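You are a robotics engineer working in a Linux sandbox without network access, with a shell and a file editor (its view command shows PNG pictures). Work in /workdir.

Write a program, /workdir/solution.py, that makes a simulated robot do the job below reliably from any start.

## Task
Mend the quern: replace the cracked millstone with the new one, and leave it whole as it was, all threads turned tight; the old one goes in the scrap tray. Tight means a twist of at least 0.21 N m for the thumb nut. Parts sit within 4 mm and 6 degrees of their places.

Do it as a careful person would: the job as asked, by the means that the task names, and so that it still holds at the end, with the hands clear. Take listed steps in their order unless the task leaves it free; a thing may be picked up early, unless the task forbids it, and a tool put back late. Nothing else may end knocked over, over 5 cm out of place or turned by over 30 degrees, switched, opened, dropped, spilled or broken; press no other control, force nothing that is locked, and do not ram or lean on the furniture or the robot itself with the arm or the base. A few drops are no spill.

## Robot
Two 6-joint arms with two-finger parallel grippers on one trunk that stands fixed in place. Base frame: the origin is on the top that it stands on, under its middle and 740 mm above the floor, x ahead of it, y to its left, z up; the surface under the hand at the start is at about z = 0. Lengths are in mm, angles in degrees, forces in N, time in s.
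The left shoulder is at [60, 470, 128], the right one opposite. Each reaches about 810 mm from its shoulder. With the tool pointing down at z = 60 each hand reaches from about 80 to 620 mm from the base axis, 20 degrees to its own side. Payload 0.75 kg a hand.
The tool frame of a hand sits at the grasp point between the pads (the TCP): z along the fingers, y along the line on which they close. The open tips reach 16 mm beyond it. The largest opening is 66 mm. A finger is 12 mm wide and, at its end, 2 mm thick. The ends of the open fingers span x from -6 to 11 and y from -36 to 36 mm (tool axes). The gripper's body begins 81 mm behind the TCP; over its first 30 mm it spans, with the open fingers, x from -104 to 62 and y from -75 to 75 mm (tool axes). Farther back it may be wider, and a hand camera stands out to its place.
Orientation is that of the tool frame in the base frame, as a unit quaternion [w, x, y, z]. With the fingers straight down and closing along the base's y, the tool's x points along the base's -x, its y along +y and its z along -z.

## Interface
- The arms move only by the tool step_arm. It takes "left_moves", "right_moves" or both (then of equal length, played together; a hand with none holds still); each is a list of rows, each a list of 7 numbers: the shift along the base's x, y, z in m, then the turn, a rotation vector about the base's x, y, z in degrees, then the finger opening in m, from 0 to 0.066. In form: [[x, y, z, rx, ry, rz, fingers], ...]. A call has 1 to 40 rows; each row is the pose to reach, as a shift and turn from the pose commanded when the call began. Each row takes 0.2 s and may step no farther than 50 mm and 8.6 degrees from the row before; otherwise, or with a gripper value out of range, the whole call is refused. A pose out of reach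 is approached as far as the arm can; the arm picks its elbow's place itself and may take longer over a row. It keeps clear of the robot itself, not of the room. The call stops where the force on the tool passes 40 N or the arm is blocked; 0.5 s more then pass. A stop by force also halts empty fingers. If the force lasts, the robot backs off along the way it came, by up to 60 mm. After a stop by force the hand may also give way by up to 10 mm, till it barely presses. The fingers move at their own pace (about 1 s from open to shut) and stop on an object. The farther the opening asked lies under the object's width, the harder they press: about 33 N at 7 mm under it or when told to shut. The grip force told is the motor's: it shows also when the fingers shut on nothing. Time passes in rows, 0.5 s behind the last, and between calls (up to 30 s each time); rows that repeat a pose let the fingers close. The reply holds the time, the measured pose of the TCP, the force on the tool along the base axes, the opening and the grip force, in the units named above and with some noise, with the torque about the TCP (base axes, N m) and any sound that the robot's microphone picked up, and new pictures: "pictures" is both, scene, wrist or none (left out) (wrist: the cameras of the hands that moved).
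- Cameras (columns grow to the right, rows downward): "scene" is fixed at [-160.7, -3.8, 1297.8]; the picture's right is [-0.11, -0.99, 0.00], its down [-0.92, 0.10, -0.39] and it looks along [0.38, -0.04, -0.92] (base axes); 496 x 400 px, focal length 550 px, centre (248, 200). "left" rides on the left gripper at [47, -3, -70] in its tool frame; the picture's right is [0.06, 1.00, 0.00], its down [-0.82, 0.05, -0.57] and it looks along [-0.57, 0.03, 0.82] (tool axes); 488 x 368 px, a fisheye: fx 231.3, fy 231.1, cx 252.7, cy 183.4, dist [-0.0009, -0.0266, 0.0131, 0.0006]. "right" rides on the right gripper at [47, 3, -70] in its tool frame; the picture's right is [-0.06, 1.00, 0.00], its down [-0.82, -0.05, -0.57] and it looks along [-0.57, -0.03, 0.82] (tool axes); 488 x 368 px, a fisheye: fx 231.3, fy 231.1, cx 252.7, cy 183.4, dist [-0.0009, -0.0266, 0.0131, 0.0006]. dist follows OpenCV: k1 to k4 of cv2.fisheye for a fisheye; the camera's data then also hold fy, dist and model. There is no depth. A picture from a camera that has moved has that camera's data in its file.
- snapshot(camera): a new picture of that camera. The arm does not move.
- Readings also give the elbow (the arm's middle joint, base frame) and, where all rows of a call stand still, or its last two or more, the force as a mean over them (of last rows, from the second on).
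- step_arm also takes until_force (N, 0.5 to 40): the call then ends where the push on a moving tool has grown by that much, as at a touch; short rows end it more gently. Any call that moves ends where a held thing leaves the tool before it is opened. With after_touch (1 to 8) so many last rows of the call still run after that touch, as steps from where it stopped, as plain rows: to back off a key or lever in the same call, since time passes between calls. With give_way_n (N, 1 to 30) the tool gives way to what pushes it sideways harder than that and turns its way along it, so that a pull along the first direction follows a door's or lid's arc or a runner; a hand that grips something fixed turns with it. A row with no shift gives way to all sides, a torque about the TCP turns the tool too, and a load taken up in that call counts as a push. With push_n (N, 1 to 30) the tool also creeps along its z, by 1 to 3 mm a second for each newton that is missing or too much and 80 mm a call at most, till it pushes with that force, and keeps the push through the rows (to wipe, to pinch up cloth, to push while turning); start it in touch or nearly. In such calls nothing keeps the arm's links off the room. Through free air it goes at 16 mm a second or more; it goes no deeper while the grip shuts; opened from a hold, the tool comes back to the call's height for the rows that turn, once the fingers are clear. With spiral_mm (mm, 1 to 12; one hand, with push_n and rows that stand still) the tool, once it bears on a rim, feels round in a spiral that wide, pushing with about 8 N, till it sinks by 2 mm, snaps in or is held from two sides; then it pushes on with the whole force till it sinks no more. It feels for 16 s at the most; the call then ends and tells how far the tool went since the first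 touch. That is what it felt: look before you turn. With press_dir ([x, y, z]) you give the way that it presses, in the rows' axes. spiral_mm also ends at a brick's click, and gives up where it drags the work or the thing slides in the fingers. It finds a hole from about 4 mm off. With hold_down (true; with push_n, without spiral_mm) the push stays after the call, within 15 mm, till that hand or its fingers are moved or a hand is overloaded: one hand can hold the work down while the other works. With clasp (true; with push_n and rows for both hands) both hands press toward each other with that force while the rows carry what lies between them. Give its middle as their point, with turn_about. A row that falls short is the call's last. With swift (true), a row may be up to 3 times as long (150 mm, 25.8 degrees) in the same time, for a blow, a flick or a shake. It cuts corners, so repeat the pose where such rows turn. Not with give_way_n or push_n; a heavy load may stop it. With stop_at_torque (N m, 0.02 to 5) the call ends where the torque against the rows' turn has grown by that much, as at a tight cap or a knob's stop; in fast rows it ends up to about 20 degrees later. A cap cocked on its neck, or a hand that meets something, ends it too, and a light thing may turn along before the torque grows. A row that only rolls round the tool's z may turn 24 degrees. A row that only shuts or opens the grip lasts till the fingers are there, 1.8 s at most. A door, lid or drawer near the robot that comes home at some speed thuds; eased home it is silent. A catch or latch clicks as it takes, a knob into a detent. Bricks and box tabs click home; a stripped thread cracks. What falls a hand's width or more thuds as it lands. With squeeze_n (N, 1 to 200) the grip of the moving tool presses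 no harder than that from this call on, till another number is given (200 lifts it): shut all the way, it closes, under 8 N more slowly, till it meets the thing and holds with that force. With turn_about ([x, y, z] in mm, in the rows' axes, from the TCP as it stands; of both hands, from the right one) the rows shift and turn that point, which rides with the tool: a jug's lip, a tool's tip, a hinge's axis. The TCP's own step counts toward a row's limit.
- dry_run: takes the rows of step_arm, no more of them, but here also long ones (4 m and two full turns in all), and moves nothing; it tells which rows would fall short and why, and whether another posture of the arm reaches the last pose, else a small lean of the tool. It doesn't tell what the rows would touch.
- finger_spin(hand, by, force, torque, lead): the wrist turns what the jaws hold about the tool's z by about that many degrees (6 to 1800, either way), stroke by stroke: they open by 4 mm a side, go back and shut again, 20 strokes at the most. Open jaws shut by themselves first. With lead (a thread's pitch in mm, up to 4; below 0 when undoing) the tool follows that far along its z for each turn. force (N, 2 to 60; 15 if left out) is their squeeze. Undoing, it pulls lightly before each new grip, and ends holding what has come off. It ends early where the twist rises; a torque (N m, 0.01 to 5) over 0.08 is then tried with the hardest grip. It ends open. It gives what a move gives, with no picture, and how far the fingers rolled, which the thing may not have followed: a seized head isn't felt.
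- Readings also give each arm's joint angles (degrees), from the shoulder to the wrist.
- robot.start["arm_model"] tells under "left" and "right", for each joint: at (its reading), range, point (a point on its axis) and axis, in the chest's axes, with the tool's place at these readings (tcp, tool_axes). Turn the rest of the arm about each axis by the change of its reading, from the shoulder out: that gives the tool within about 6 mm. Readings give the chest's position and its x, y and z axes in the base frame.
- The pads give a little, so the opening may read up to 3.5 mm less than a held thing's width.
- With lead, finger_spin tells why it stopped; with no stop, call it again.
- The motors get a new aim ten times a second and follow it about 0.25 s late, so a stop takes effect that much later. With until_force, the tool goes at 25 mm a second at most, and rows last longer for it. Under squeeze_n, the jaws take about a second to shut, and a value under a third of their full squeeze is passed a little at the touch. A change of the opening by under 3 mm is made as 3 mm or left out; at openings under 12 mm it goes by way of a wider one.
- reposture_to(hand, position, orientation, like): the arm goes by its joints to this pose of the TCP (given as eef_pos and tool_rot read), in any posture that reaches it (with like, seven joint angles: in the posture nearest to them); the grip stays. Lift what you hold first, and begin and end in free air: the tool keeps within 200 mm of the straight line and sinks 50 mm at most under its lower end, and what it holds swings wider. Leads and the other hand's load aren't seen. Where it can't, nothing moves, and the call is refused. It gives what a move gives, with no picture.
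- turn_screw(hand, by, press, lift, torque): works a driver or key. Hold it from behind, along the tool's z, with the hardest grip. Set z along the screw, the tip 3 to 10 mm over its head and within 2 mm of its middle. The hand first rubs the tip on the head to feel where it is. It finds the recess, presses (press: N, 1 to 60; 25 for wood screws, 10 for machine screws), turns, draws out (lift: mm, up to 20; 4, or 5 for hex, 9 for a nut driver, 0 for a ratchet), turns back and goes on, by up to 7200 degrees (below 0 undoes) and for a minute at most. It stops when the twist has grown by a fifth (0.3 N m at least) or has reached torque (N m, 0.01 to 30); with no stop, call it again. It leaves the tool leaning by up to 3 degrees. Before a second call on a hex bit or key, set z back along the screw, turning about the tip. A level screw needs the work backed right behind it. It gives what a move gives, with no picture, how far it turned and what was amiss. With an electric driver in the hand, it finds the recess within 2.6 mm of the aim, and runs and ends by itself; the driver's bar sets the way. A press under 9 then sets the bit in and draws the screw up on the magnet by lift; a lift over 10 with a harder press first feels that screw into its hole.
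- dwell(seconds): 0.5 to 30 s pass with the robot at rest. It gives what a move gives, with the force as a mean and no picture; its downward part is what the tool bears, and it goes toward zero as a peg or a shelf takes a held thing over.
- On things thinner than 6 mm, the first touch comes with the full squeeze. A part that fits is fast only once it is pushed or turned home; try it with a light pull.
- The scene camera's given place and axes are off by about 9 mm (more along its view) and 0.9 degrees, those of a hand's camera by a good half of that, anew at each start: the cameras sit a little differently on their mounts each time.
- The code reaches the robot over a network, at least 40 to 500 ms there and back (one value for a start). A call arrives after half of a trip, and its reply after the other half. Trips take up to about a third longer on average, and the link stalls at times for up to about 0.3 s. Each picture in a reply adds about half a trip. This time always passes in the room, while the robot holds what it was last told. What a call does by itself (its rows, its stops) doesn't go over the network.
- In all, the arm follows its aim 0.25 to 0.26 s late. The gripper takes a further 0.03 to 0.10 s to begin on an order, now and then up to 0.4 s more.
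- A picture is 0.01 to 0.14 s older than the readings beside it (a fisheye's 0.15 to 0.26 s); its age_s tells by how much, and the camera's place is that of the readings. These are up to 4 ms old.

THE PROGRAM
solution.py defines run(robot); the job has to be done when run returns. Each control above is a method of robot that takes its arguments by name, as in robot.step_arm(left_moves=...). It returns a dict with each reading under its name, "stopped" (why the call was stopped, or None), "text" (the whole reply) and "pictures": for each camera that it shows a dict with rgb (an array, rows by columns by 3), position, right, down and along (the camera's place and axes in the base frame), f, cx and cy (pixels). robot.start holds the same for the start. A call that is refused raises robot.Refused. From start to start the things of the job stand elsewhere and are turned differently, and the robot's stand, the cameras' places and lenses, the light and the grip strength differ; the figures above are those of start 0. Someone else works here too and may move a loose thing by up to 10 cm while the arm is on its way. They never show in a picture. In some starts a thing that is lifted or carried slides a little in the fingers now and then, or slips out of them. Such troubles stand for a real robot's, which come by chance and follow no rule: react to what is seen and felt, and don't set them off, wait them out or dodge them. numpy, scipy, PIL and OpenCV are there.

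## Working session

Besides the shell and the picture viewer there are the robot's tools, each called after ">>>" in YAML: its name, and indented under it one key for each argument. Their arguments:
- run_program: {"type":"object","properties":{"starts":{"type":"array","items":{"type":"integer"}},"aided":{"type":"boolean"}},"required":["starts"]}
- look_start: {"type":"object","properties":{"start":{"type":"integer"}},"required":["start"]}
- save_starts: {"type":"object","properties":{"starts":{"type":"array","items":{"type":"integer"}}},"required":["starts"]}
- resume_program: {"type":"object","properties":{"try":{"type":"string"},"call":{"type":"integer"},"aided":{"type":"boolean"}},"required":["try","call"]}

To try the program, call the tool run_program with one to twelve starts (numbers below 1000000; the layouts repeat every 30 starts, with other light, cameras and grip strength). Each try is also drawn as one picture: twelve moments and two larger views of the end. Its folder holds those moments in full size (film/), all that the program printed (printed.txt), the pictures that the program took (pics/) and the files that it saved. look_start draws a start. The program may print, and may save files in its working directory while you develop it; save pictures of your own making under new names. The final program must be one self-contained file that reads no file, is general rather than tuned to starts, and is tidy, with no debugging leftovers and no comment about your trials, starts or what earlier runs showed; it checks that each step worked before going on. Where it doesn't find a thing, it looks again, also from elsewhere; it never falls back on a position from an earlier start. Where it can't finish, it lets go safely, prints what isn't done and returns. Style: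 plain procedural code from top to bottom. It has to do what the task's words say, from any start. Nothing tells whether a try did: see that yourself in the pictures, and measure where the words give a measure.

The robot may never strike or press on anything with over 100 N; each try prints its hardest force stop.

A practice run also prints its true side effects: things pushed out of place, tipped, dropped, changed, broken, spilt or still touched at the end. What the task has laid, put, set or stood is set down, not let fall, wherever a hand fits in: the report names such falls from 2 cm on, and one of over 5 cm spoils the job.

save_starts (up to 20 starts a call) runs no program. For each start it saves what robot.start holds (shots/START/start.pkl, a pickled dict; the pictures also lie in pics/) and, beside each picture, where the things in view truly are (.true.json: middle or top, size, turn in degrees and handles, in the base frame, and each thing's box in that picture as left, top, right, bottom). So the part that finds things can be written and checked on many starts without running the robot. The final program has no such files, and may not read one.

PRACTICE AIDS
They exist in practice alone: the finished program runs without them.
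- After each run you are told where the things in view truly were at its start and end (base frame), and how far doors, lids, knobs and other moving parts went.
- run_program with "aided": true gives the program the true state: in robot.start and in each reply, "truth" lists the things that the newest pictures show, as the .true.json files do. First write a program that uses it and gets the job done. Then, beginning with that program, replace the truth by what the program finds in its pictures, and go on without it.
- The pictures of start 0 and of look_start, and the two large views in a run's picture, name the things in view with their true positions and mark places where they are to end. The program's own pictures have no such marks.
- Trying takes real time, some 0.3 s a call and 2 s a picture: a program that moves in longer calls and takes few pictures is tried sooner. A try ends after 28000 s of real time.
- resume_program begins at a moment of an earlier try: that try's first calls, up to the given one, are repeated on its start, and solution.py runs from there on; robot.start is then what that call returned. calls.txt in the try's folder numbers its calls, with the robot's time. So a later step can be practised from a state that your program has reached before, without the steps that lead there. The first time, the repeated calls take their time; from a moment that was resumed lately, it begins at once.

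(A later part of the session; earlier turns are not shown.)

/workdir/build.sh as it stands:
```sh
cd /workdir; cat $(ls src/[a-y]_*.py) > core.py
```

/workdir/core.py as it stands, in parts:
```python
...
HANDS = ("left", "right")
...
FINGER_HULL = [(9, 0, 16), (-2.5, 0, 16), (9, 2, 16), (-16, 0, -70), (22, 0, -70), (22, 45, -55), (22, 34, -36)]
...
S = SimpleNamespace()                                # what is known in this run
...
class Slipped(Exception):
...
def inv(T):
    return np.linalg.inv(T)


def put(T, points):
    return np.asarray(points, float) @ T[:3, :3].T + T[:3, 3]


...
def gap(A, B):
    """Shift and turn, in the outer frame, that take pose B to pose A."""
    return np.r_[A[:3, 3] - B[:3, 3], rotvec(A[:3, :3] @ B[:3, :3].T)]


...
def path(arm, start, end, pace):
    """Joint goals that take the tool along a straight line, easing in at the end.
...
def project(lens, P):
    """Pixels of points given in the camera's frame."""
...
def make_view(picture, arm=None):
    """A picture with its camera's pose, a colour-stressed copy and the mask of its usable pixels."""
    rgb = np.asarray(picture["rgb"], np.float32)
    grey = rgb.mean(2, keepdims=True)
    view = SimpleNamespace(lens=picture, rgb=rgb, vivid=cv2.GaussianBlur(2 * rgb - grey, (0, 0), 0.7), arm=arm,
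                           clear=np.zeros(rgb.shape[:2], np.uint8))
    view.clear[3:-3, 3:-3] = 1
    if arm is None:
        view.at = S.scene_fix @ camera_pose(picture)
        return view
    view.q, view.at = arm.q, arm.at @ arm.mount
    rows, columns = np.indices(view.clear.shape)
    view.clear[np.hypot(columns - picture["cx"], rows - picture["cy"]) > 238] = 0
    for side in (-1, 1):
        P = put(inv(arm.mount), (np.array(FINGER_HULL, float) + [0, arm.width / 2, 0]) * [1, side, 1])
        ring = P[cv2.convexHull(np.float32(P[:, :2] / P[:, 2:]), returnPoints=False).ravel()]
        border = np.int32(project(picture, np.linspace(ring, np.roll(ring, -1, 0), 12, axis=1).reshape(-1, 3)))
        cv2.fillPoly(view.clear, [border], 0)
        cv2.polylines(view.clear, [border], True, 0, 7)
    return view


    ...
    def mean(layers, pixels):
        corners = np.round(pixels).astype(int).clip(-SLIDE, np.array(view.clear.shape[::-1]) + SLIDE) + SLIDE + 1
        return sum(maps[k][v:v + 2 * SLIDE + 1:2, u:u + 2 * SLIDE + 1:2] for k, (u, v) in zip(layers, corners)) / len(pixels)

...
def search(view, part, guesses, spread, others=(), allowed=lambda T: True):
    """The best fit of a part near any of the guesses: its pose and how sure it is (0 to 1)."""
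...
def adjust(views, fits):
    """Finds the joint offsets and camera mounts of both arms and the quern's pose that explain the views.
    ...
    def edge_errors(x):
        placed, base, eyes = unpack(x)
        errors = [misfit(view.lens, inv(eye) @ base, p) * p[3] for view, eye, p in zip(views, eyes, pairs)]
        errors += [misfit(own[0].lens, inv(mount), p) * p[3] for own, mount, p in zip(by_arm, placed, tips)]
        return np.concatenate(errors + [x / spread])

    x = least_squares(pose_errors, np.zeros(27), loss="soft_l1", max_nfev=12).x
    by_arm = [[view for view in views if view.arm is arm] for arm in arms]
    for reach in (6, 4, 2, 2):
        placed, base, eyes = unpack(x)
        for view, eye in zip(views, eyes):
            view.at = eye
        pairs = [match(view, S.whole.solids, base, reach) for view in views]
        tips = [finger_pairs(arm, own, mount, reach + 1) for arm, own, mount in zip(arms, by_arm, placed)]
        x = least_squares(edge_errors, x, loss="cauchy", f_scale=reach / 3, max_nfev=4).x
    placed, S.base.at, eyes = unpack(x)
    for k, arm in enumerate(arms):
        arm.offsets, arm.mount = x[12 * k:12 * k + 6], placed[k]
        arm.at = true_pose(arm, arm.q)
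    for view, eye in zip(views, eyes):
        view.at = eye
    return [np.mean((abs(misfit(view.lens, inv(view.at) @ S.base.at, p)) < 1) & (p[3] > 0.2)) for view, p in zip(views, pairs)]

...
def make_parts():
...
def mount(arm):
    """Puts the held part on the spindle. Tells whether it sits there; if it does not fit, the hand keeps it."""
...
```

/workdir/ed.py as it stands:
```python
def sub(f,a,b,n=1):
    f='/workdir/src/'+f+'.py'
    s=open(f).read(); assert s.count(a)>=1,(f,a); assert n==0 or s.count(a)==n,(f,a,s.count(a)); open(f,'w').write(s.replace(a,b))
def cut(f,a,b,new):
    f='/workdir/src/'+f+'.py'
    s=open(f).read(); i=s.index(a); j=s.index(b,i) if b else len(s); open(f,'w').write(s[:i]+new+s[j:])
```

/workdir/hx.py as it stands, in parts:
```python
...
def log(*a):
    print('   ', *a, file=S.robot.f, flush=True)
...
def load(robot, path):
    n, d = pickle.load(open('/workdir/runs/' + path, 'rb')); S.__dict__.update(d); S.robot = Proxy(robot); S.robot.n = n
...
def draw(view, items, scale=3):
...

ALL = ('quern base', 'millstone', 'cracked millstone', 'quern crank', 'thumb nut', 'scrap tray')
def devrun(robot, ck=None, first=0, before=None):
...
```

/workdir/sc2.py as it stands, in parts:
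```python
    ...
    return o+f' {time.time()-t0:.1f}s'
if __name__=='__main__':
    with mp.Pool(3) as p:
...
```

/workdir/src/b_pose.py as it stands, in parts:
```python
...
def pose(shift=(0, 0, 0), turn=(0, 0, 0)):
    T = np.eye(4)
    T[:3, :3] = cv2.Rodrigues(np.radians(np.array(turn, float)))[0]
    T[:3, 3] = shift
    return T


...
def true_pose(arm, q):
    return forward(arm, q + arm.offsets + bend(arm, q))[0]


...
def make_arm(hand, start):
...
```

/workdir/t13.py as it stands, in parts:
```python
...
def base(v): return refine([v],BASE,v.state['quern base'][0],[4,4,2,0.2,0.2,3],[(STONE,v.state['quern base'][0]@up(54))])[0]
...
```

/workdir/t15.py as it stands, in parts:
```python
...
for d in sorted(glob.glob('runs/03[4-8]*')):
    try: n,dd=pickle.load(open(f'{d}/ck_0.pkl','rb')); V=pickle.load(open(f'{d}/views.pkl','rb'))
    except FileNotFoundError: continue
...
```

```bash
cd /workdir; export OMP_NUM_THREADS=1; for d in runs/03[4-8]*/ runs/043*/; do echo -n "$d "; grep -m1 "\[(array" $d/log.txt | sed 's/array//g' | cut -c1-150; done; python3 vw.py 043_start70 354 359 394 446 -o -s 1.5
```

```text
runs/034_start30/     [(([-0.9,  0.6, -1. ,  1.1,  2.3,  2.4]), ([ 48.1,  -7.1, -69.8])), (([ 1.1,  0.6, -0.8, -2.6, -0.1, -7.5]), ([ 46.8,   1.3, -66.2]))] [308.6  -4.
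runs/034_start31/     [(([-0.4,  0.9, -1.1, -0.5,  1. ,  3.3]), ([ 50.1,  -7. , -71.6])), (([-0.1,  0.8, -1.3,  0.7, -0.4, -3.8]), ([ 45.1,   0.1, -66.8]))] [320.   52.
runs/034_start38/     [(([ 0.6,  0.8, -1.4,  0. , -0.9,  0.3]), ([ 51.2,   1. , -72.7])), (([-0.5,  1. , -1.3, -0.8,  2.2, -1.4]), ([ 44.2,  -3.4, -75.1]))] [358.5  41.
runs/034_start47/     [(([ 1.5,  1.2, -2.1, -4.4,  1.6,  2.7]), ([ 40.4,  -7.8, -68.4])), (([ 1.2,  0.9, -1.2, -2.7, -0.4,  3. ]), ([ 40.3,   0.5, -68.8]))] [339.   12.
runs/035_start32/     [(([-0.8,  0.4, -0.7,  1.2,  1.4, -2.2]), ([ 46.8, -10.7, -76.7])), (([ 2. ,  1.1, -1.3, -4.8, -0.4,  2.9]), ([ 48.1,  -1.2, -75.6]))] [307.9  60.
runs/035_start33/     [(([ 1.4,  0.9, -1.4, -3.2, -0.1, -2.7]), ([ 43.9,  -5.7, -75.1])), (([-0.5,  1.2, -1.3, -0.6,  3.1,  0.8]), ([ 46.5,  -4.3, -67.1]))] [299.6  42.
runs/035_start39/     [(([-1.5,  0.4, -0.5,  1.8, -1.1,  2.1]), ([ 40.5,  -2.3, -72.6])), (([-2.1,  0.6, -1.3,  5.1, -0.7, -4. ]), ([ 41.4,   1.7, -68. ]))] [332.4  31.
runs/035_start40/     [(([ 0.4,  0.9, -1.1, -1. ,  2.2, -0.5]), ([ 43.9,  -4. , -67.7])), (([ 1.3,  1.7, -1.9, -4.3,  2.3, -2.8]), ([ 42.2,   1.8, -64.5]))] [290.2  78.
runs/035_start41/     [(([ 0.8,  0.6, -0.9, -1.4, -0.6,  5.7]), ([ 47.8,   2.7, -64.7])), (([ 0.2,  0.8, -1.1, -1.6,  0.9, -0.1]), ([ 43.8,   3.3, -68.3]))] [285.4 -23.
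runs/035_start46/     [(([-0.8,  0.2, -0.7,  1.8, -0.4, -3. ]), ([ 41.6,  -7.7, -73.8])), (([-0.5,  0.8, -1.6,  0.2,  1.5, -1.3]), ([ 48.8,   6.9, -78.8]))] [296.9  62.
runs/036_start32/ runs/037_start4/ runs/038_start32/     [(([-0.7,  0.4, -0.7,  1.2,  1.4, -2.1]), ([ 46.8, -10.7, -77.1])), (([ 2. ,  1.1, -1.4, -4.8, -0.4,  2.5]), ([ 47.9,  -0.9, -75.8]))] [307.4  60.
runs/038_start64/     [(([ 0. ,  0.6, -0.9, -0.2,  0.1,  1.3]), ([ 43.8,  -1.8, -64.9])), (([-1.4,  0.3, -0.6,  2.7,  0.8,  4.6]), ([ 44.5,   5. , -67.8]))] [360.1  48.
runs/038_start65/     [(([-0.5,  0.7, -1.6,  1.7, -0.4,  2.5]), ([ 49.4,  -6. , -73.1])), (([ 0.3,  0.8, -1.2, -1.7, -0.1, -3.4]), ([ 43.8,   7.4, -73.4]))] [357.9 -45.
runs/038_start69/     [(([-1.6,  0.4, -0.5,  1.8, -1.2,  2.8]), ([ 41.1,  -1.2, -58.6])), (([-2.2,  0.6, -1.3,  5.1, -0.7, -3.9]), ([ 51.7,   5.2, -64.9]))] [332.7  31.
runs/038_start71/     [(([ 0.8,  0.6, -0.9, -1.3, -0.7,  5.2]), ([ 52.6,  -3.9, -67.9])), (([ 0.2,  0.7, -1. , -1.6,  0.9, -0.1]), ([ 38.7,   1.6, -66.4]))] [285.6 -23.
runs/038_start73/     [(([-0.5,  0.8, -1. , -0.1, -0.2, -1.9]), ([ 49. ,   0.2, -77.4])), (([-1.5,  0.6, -1.3,  2.7,  0.3,  1. ]), ([ 43.4,   6.8, -68.4]))] [257.3  80.
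runs/038_start74/     [(([-0.5,  0.5, -0.9, -0.2,  2. , -1.9]), ([ 46.4,  -3.4, -79.1])), (([ 0. ,  0.4, -0.9,  1.1, -0.4,  2.3]), ([ 41.3,  -7.6, -68.3]))] [330.7  91.
runs/038_start78/     [(([ 1.7,  1.3, -1.3, -3.1, -0.1,  2.4]), ([ 48.9,  -5.9, -71.8])), (([ 1.3,  1.5, -1.6, -4.7,  1.7,  0.3]), ([ 46.2,  10.7, -72.3]))] [297.8  76.
runs/043_start60/     [(([-0.9,  0.7, -1.2,  1. ,  2.4,  3. ]), ([ 48.6,  -2.1, -69.7])), (([ 1.1,  0.7, -0.9, -2.6, -0.2, -5.3]), ([ 53.4,   1.9, -79.2]))] [309.8  -4.
runs/043_start61/     [(([-0.4,  0.8, -1.1, -0.4,  0.9,  3.5]), ([ 44.8,  -1.5, -73.3])), (([-0.1,  0.6, -1.1,  0.8, -0.5, -2.2]), ([ 40. ,   1.2, -64.2]))] [319.4  52.
runs/043_start62/     [(([-0.7,  0.7, -1. ,  1.2,  1.5, -2.1]), ([ 52.9,  -3.1, -77.4])), (([ 2. ,  1. , -1.3, -4.8, -0.4,  3. ]), ([ 45.9,   2.9, -71.5]))] [308.   60.
runs/043_start63/     [(([ 1.6,  0.9, -1.4, -3.1,  0. , -2.1]), ([ 43.3,   1.8, -64.4])), (([-0.3,  1. , -1.1, -0.7,  3.2,  0.7]), ([ 35.8,  -0.2, -61.3]))] [297.4  42.
runs/043_start66/     [(([-0.1,  0.6, -1.2, -3.4,  0.1, -1.2]), ([ 49.9,   1.2, -74.8])), (([-0.8,  0.7, -1.5,  3.5, -2.8, -1.3]), ([ 44.4,   5.5, -69.9]))] [255.1  58.
runs/043_start67/     [(([ 0.3,  0.6, -1.5,  0.5, -1.1,  2.6]), ([ 44.6,  -0.9, -59.7])), (([ 0. ,  1.2, -1.7, -2.1,  2.1,  2.7]), ([ 49.4,  10.2, -82.5]))] [315.5  55.
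runs/043_start68/     [(([ 0.6,  0.9, -1.5,  0. , -0.7, -0.1]), ([ 41.8,  -2.5, -72.5])), (([-0.4,  0.8, -1.1, -0.9,  2. , -0.4]), ([ 42.5,   1.4, -65.8]))] [358.2  42.
runs/043_start70/     [(([ 0.7,  0.5, -0.8, -0.9,  2.1, -8. ]), ([ 36.9,  -6.5, -56.3])), (([ 1.6,  1.3, -1.4, -4.5,  2.3, -0.8]), ([ 49.4,  -0.7, -76.6]))] [286.8  77.
runs/043_start72/     [(([ 0.1,  0.5, -1. ,  0.5, -1.3,  1.4]), ([ 44.6,  -0.3, -65.4])), (([ 0. ,  0.9, -1.3, -2.1,  1.5,  2.8]), ([ 44.8,   1.5, -71.3]))] [289.1 -19.
runs/043_start75/     [(([-1.5,  0.4, -1.2,  2.7,  1.5, -1.5]), ([ 49.4,   0.1, -74.2])), (([ 0.6,  0.7, -1. , -1.9, -0.3, -0.2]), ([ 54.4,   6.4, -71.3]))] [301.8   3.
runs/043_start76/     [(([-0.7,  0.2, -0.7,  1.7, -0.5, -2.8]), ([ 40.8,   3.1, -63.7])), (([-0.5,  0.8, -1.6,  0.2,  1.5, -1.6]), ([ 42.4,   0.5, -63.5]))] [297.1  63.
runs/043_start77/     [(([ 1.5,  1. , -1.8, -4.2,  1.5,  2.7]), ([ 41.2,  -1.8, -60.9])), (([ 1.4,  0.9, -1.1, -2.7, -0.4,  3.1]), ([ 45.3,   3.3, -68. ]))] [337.5  12.
```

View /workdir/v/a.png

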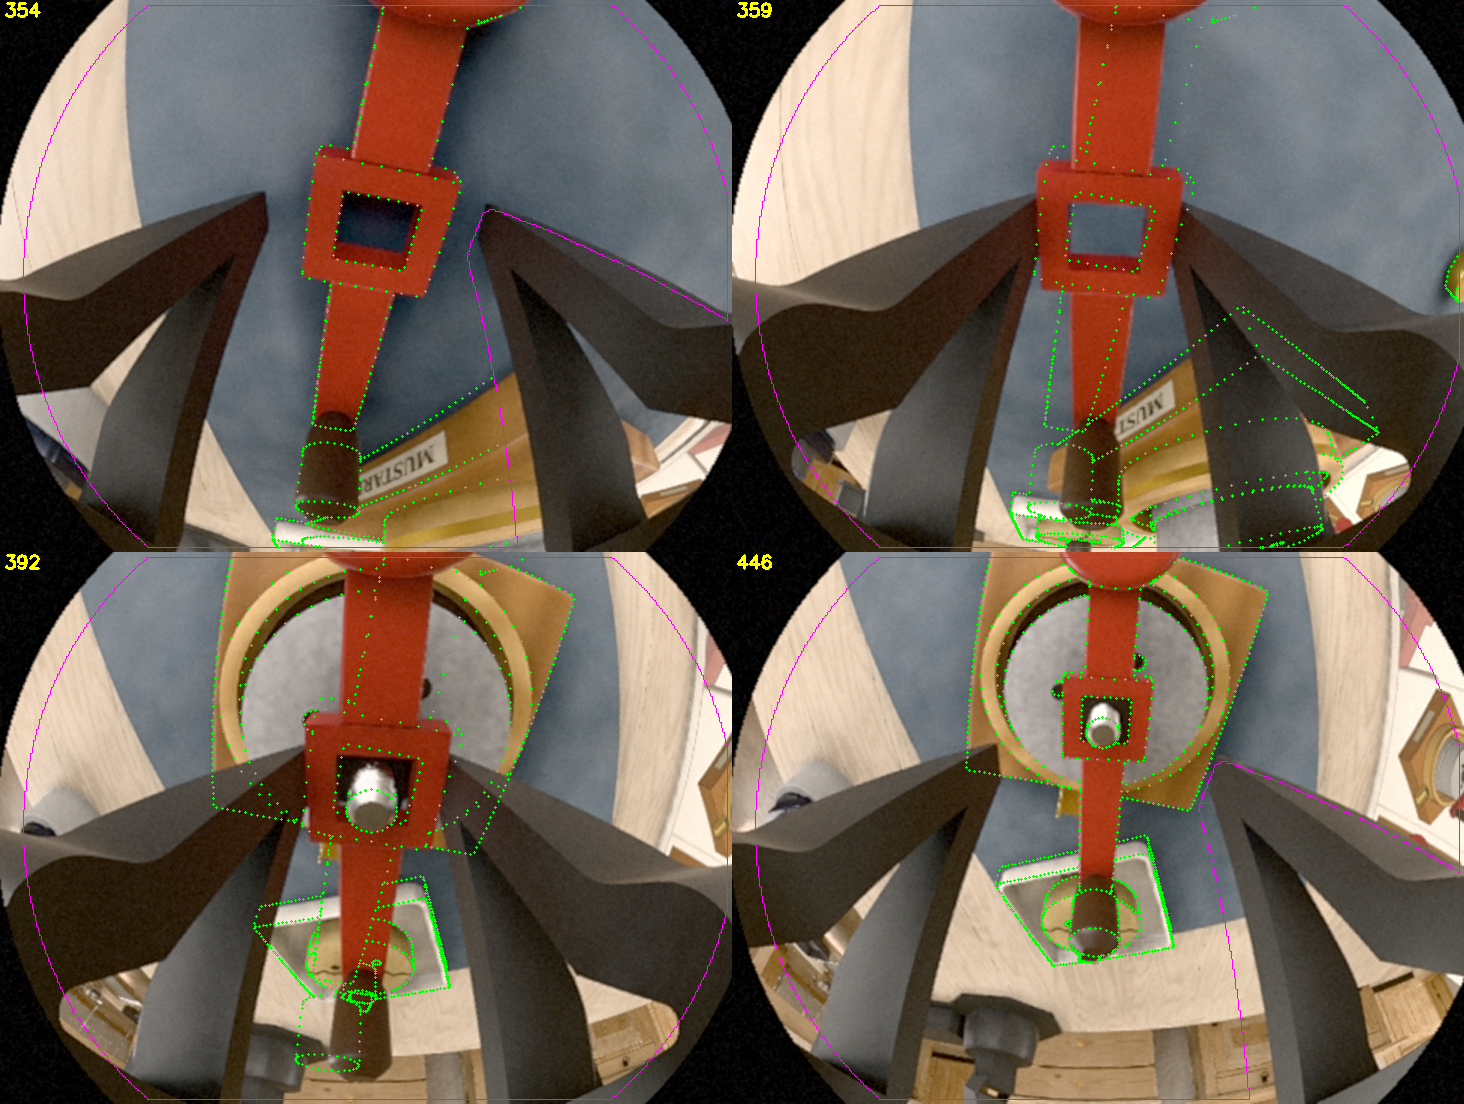

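```bash
cd /workdir; export OMP_NUM_THREADS=1; cat > t16.py <<'E'
"""replay calibration offline; cache the fits"""
from hx import *
import glob,io,sys
class R: f=io.StringIO()
def replay(d):
    start,lg=pickle.load(open(f'{d}/log.pkl','rb')); V=pickle.load(open(f'{d}/views.pkl','rb'))
    n0=pickle.load(open(f'{d}/ck_0.pkl','rb'))[0]
    S.robot=R; S.scene_fix=np.eye(4); make_parts(); S.arms={h:make_arm(h,start) for h in HANDS}
    cal=[]
    for v in V:
        if v.arm is None and cal: break
        if v.arm is not None: cal.append(v)
    rough=cal[0].state['quern base'][0]; S.base.at=rough
    views=[]
    for v in cal:
        a=S.arms[v.arm.name]; a.q=v.q; a.at=true_pose(a,a.q); a.width=66; views.append(make_view(v.lens,a))
    c=f'v/fits_{d[5:]}.pkl'
    if not os.path.exists(c):
        guesses=[rough @ pose((x, y, z), (0, 0, yaw)) for x in (-28, 0, 28) for y in (-28, 0, 28) for z in (-14, 0, 14) for yaw in (-7, 0, 7)]
        pickle.dump([search(v,S.whole,guesses,[20,20,20,6,6,8]) for v in views],open(c,'wb'))
    F=pickle.load(open(c,'rb'))
    fits=[inv(v.at)@f for v,(f,s) in zip(views,F) if s>0.3]; views=[v for v,(f,s) in zip(views,F) if s>0.3]
    return views,fits,V
if __name__=='__main__':
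  for d in sorted(sum([glob.glob('runs/'+p+'*') for p in sys.argv[1:]],[])):
    if not os.path.exists(d+'/views.pkl') or not os.path.exists(d+'/ck_0.pkl'): continue
    views,fits,V=replay(d); nominal={h:a.mount for h,a in S.arms.items()}
    sh=adjust(views,fits)
    print(d[5:],len(views),f'{np.sort(sh)[1]:.2f} {np.mean(sh):.2f}',*[f"{a.offsets} {gap(a.mount,nominal[h])}" for h,a in S.arms.items()],flush=True)
E
time python3 t16.py 043_start70 043_start60 034_start30 035_start40
```

```text
034_start30 18 0.72 0.80 [-0.9  0.6 -1.   1.1  2.3  2.4] [ 1.4 -3.6 -0.1  0.6 -0.2 -0. ] [ 1.1  0.6 -0.8 -2.6 -0.1 -7.4] [-1.3 -1.6  5.1 -0.2 -0.4 -0. ]
035_start40 18 0.61 0.78 [ 0.4  0.9 -1.1 -1.   2.2 -0.5] [-3.7 -0.3  2.6  0.  -0.1 -0. ] [ 1.3  1.7 -1.9 -4.3  2.3 -2.8] [-5.4 -1.7  6.8  0.1  0.1  0. ]
043_start60 18 0.78 0.83 [-0.9  0.7 -1.2  1.   2.4  3.1] [ 1.3  1.5  0.1  0.3 -0.3  0.2] [ 1.1  0.7 -0.9 -2.6 -0.2 -5.4] [ 5.6 -1.7 -8.  -0.4 -0.4 -2.6]
043_start70 18 0.76 0.81 [ 0.7  0.5 -0.8 -0.9  2.1  3.6] [-10.8   4.2  13.8  -0.1  -0.1   3.5] [ 1.7  1.3 -1.4 -4.5  2.3 -0.6] [ 2.7 -4.9 -5.1 -0.4 -0.2 -1.9]
real	1m37.609s
user	1m32.952s
sys	0m2.875s
```

```bash
cd /workdir; export OMP_NUM_THREADS=1; python3 - <<'E'
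from ed import *
sub('e_calib','''        return np.concatenate(errors + [x / spread])
''','''        return np.r_[reach / 4 * np.arcsinh(4 / reach * np.concatenate(errors)), x / spread]
''')
sub('e_calib','''least_squares(edge_errors, x, loss="cauchy", f_scale=reach / 3, max_nfev=4).x''','''least_squares(edge_errors, x, max_nfev=4).x''')
sub('d_vision','''        P = put(inv(arm.mount), (np.array(FINGER_HULL, float) + [0, arm.width / 2, 0]) * [1, side, 1])
        ring = P[cv2.convexHull(np.float32(P[:, :2] / P[:, 2:]), returnPoints=False).ravel()]
''','''        P = (np.array(FINGER_HULL, float) + [0, arm.width / 2, 0]) * [1, side, 1] - arm.mount[:3, 3]
        ring = P[cv2.convexHull(np.float32(P[:, 1:] / P[:, :1]), returnPoints=False).ravel()] @ arm.mount[:3, :3]
''')
E
sh build.sh; time python3 t16.py 043_start70 043_start60 034_start30 035_start40
```

```text
034_start30 18 0.73 0.80 [-0.9  0.6 -1.   1.1  2.3  2.4] [ 1.3 -3.6 -0.1  0.6 -0.2 -0. ] [ 1.1  0.7 -0.8 -2.6 -0.1 -7.2] [-1.4 -1.6  4.7 -0.2 -0.4 -0.2]
035_start40 18 0.62 0.78 [ 0.4  0.9 -1.1 -1.   2.2 -0.5] [-3.7 -0.3  2.6  0.  -0.1 -0. ] [ 1.3  1.7 -1.9 -4.3  2.3 -2.8] [-5.4 -1.7  6.8  0.1  0.1  0. ]
043_start60 18 0.79 0.83 [-0.9  0.7 -1.2  1.   2.4  3. ] [ 1.2  1.4  0.1  0.3 -0.3  0.2] [ 1.1  0.8 -0.9 -2.6 -0.1 -7.9] [ 5.4  0.5 -8.  -0.4 -0.4 -0.1]
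043_start70 18 0.62 0.78 [ 0.8  0.7 -0.9 -0.9  2.1  0.1] [-10.7   1.8  13.   -0.1  -0.1  -0.1] [ 1.6  0.9 -0.8 -4.5  2.  -2.4] [ 2.4 -3.3 -4.6 -0.3 -0.1 -0.2]
real	0m21.119s
user	0m18.150s
sys	0m1.998s
```

```bash
cd /workdir; export OMP_NUM_THREADS=1; cat > t17.py <<'E'
from t16 import *
ims=[]
_fp=core.finger_pairs
rec=[]
def fp(arm,views,mount,reach):
    r=_fp(arm,views,mount,reach); rec.append((arm.name,views,mount,reach,r)); return r
core.finger_pairs=fp
for d in sys.argv[1:]:
    rec.clear(); views,fits,V=replay('runs/'+d); sh=adjust(views,fits); print(np.round(sh,2).tolist())
    for h in HANDS:
        rs=[r for r in rec if r[0]==h]; own=rs[0][1]
        blend=np.float32(np.percentile([v.rgb for v in own],70,axis=0)); v=copy.copy(own[0]); v.rgb=blend
        first=project(v.lens,put(inv(rs[0][2]),rs[0][4][0])); last=project(v.lens,put(inv(S.arms[h].mount),rs[0][4][0]))
        im=draw(v,[(first,(0,0,255)),(last,(0,255,0)),(rs[0][4][1],(255,255,0))],4)[4*90:4*210,4*90:4*410]
        ims.append(im); print(h,[r[2][:3,3] for r in rs],S.arms[h].mount[:3,3])
cv2.imwrite('v/a.png',np.vstack(ims))
E
python3 t17.py 043_start70
```

```text
[0.89, 0.81, 0.82, 0.8, 0.67, 0.73, 0.78, 0.93, 0.81, 0.8, 0.79, 0.9, 0.67, 0.62, 0.54, 0.86, 0.79, 0.77]
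left [array([ 44.5,  -2.5, -68. ]), array([ 41.2,  -2. , -62.9]), array([ 38.7,  -2.1, -59.1]), array([ 37.9,  -1.2, -57.8])] [ 37.6  -1.4 -56.9]
right [array([ 47.3,   2.8, -71.9]), array([ 47.5,   1.7, -73.1]), array([ 48.2,   1. , -75.2]), array([ 48.9,   0.8, -76. ])] [ 49.1   0.7 -76.1]
```

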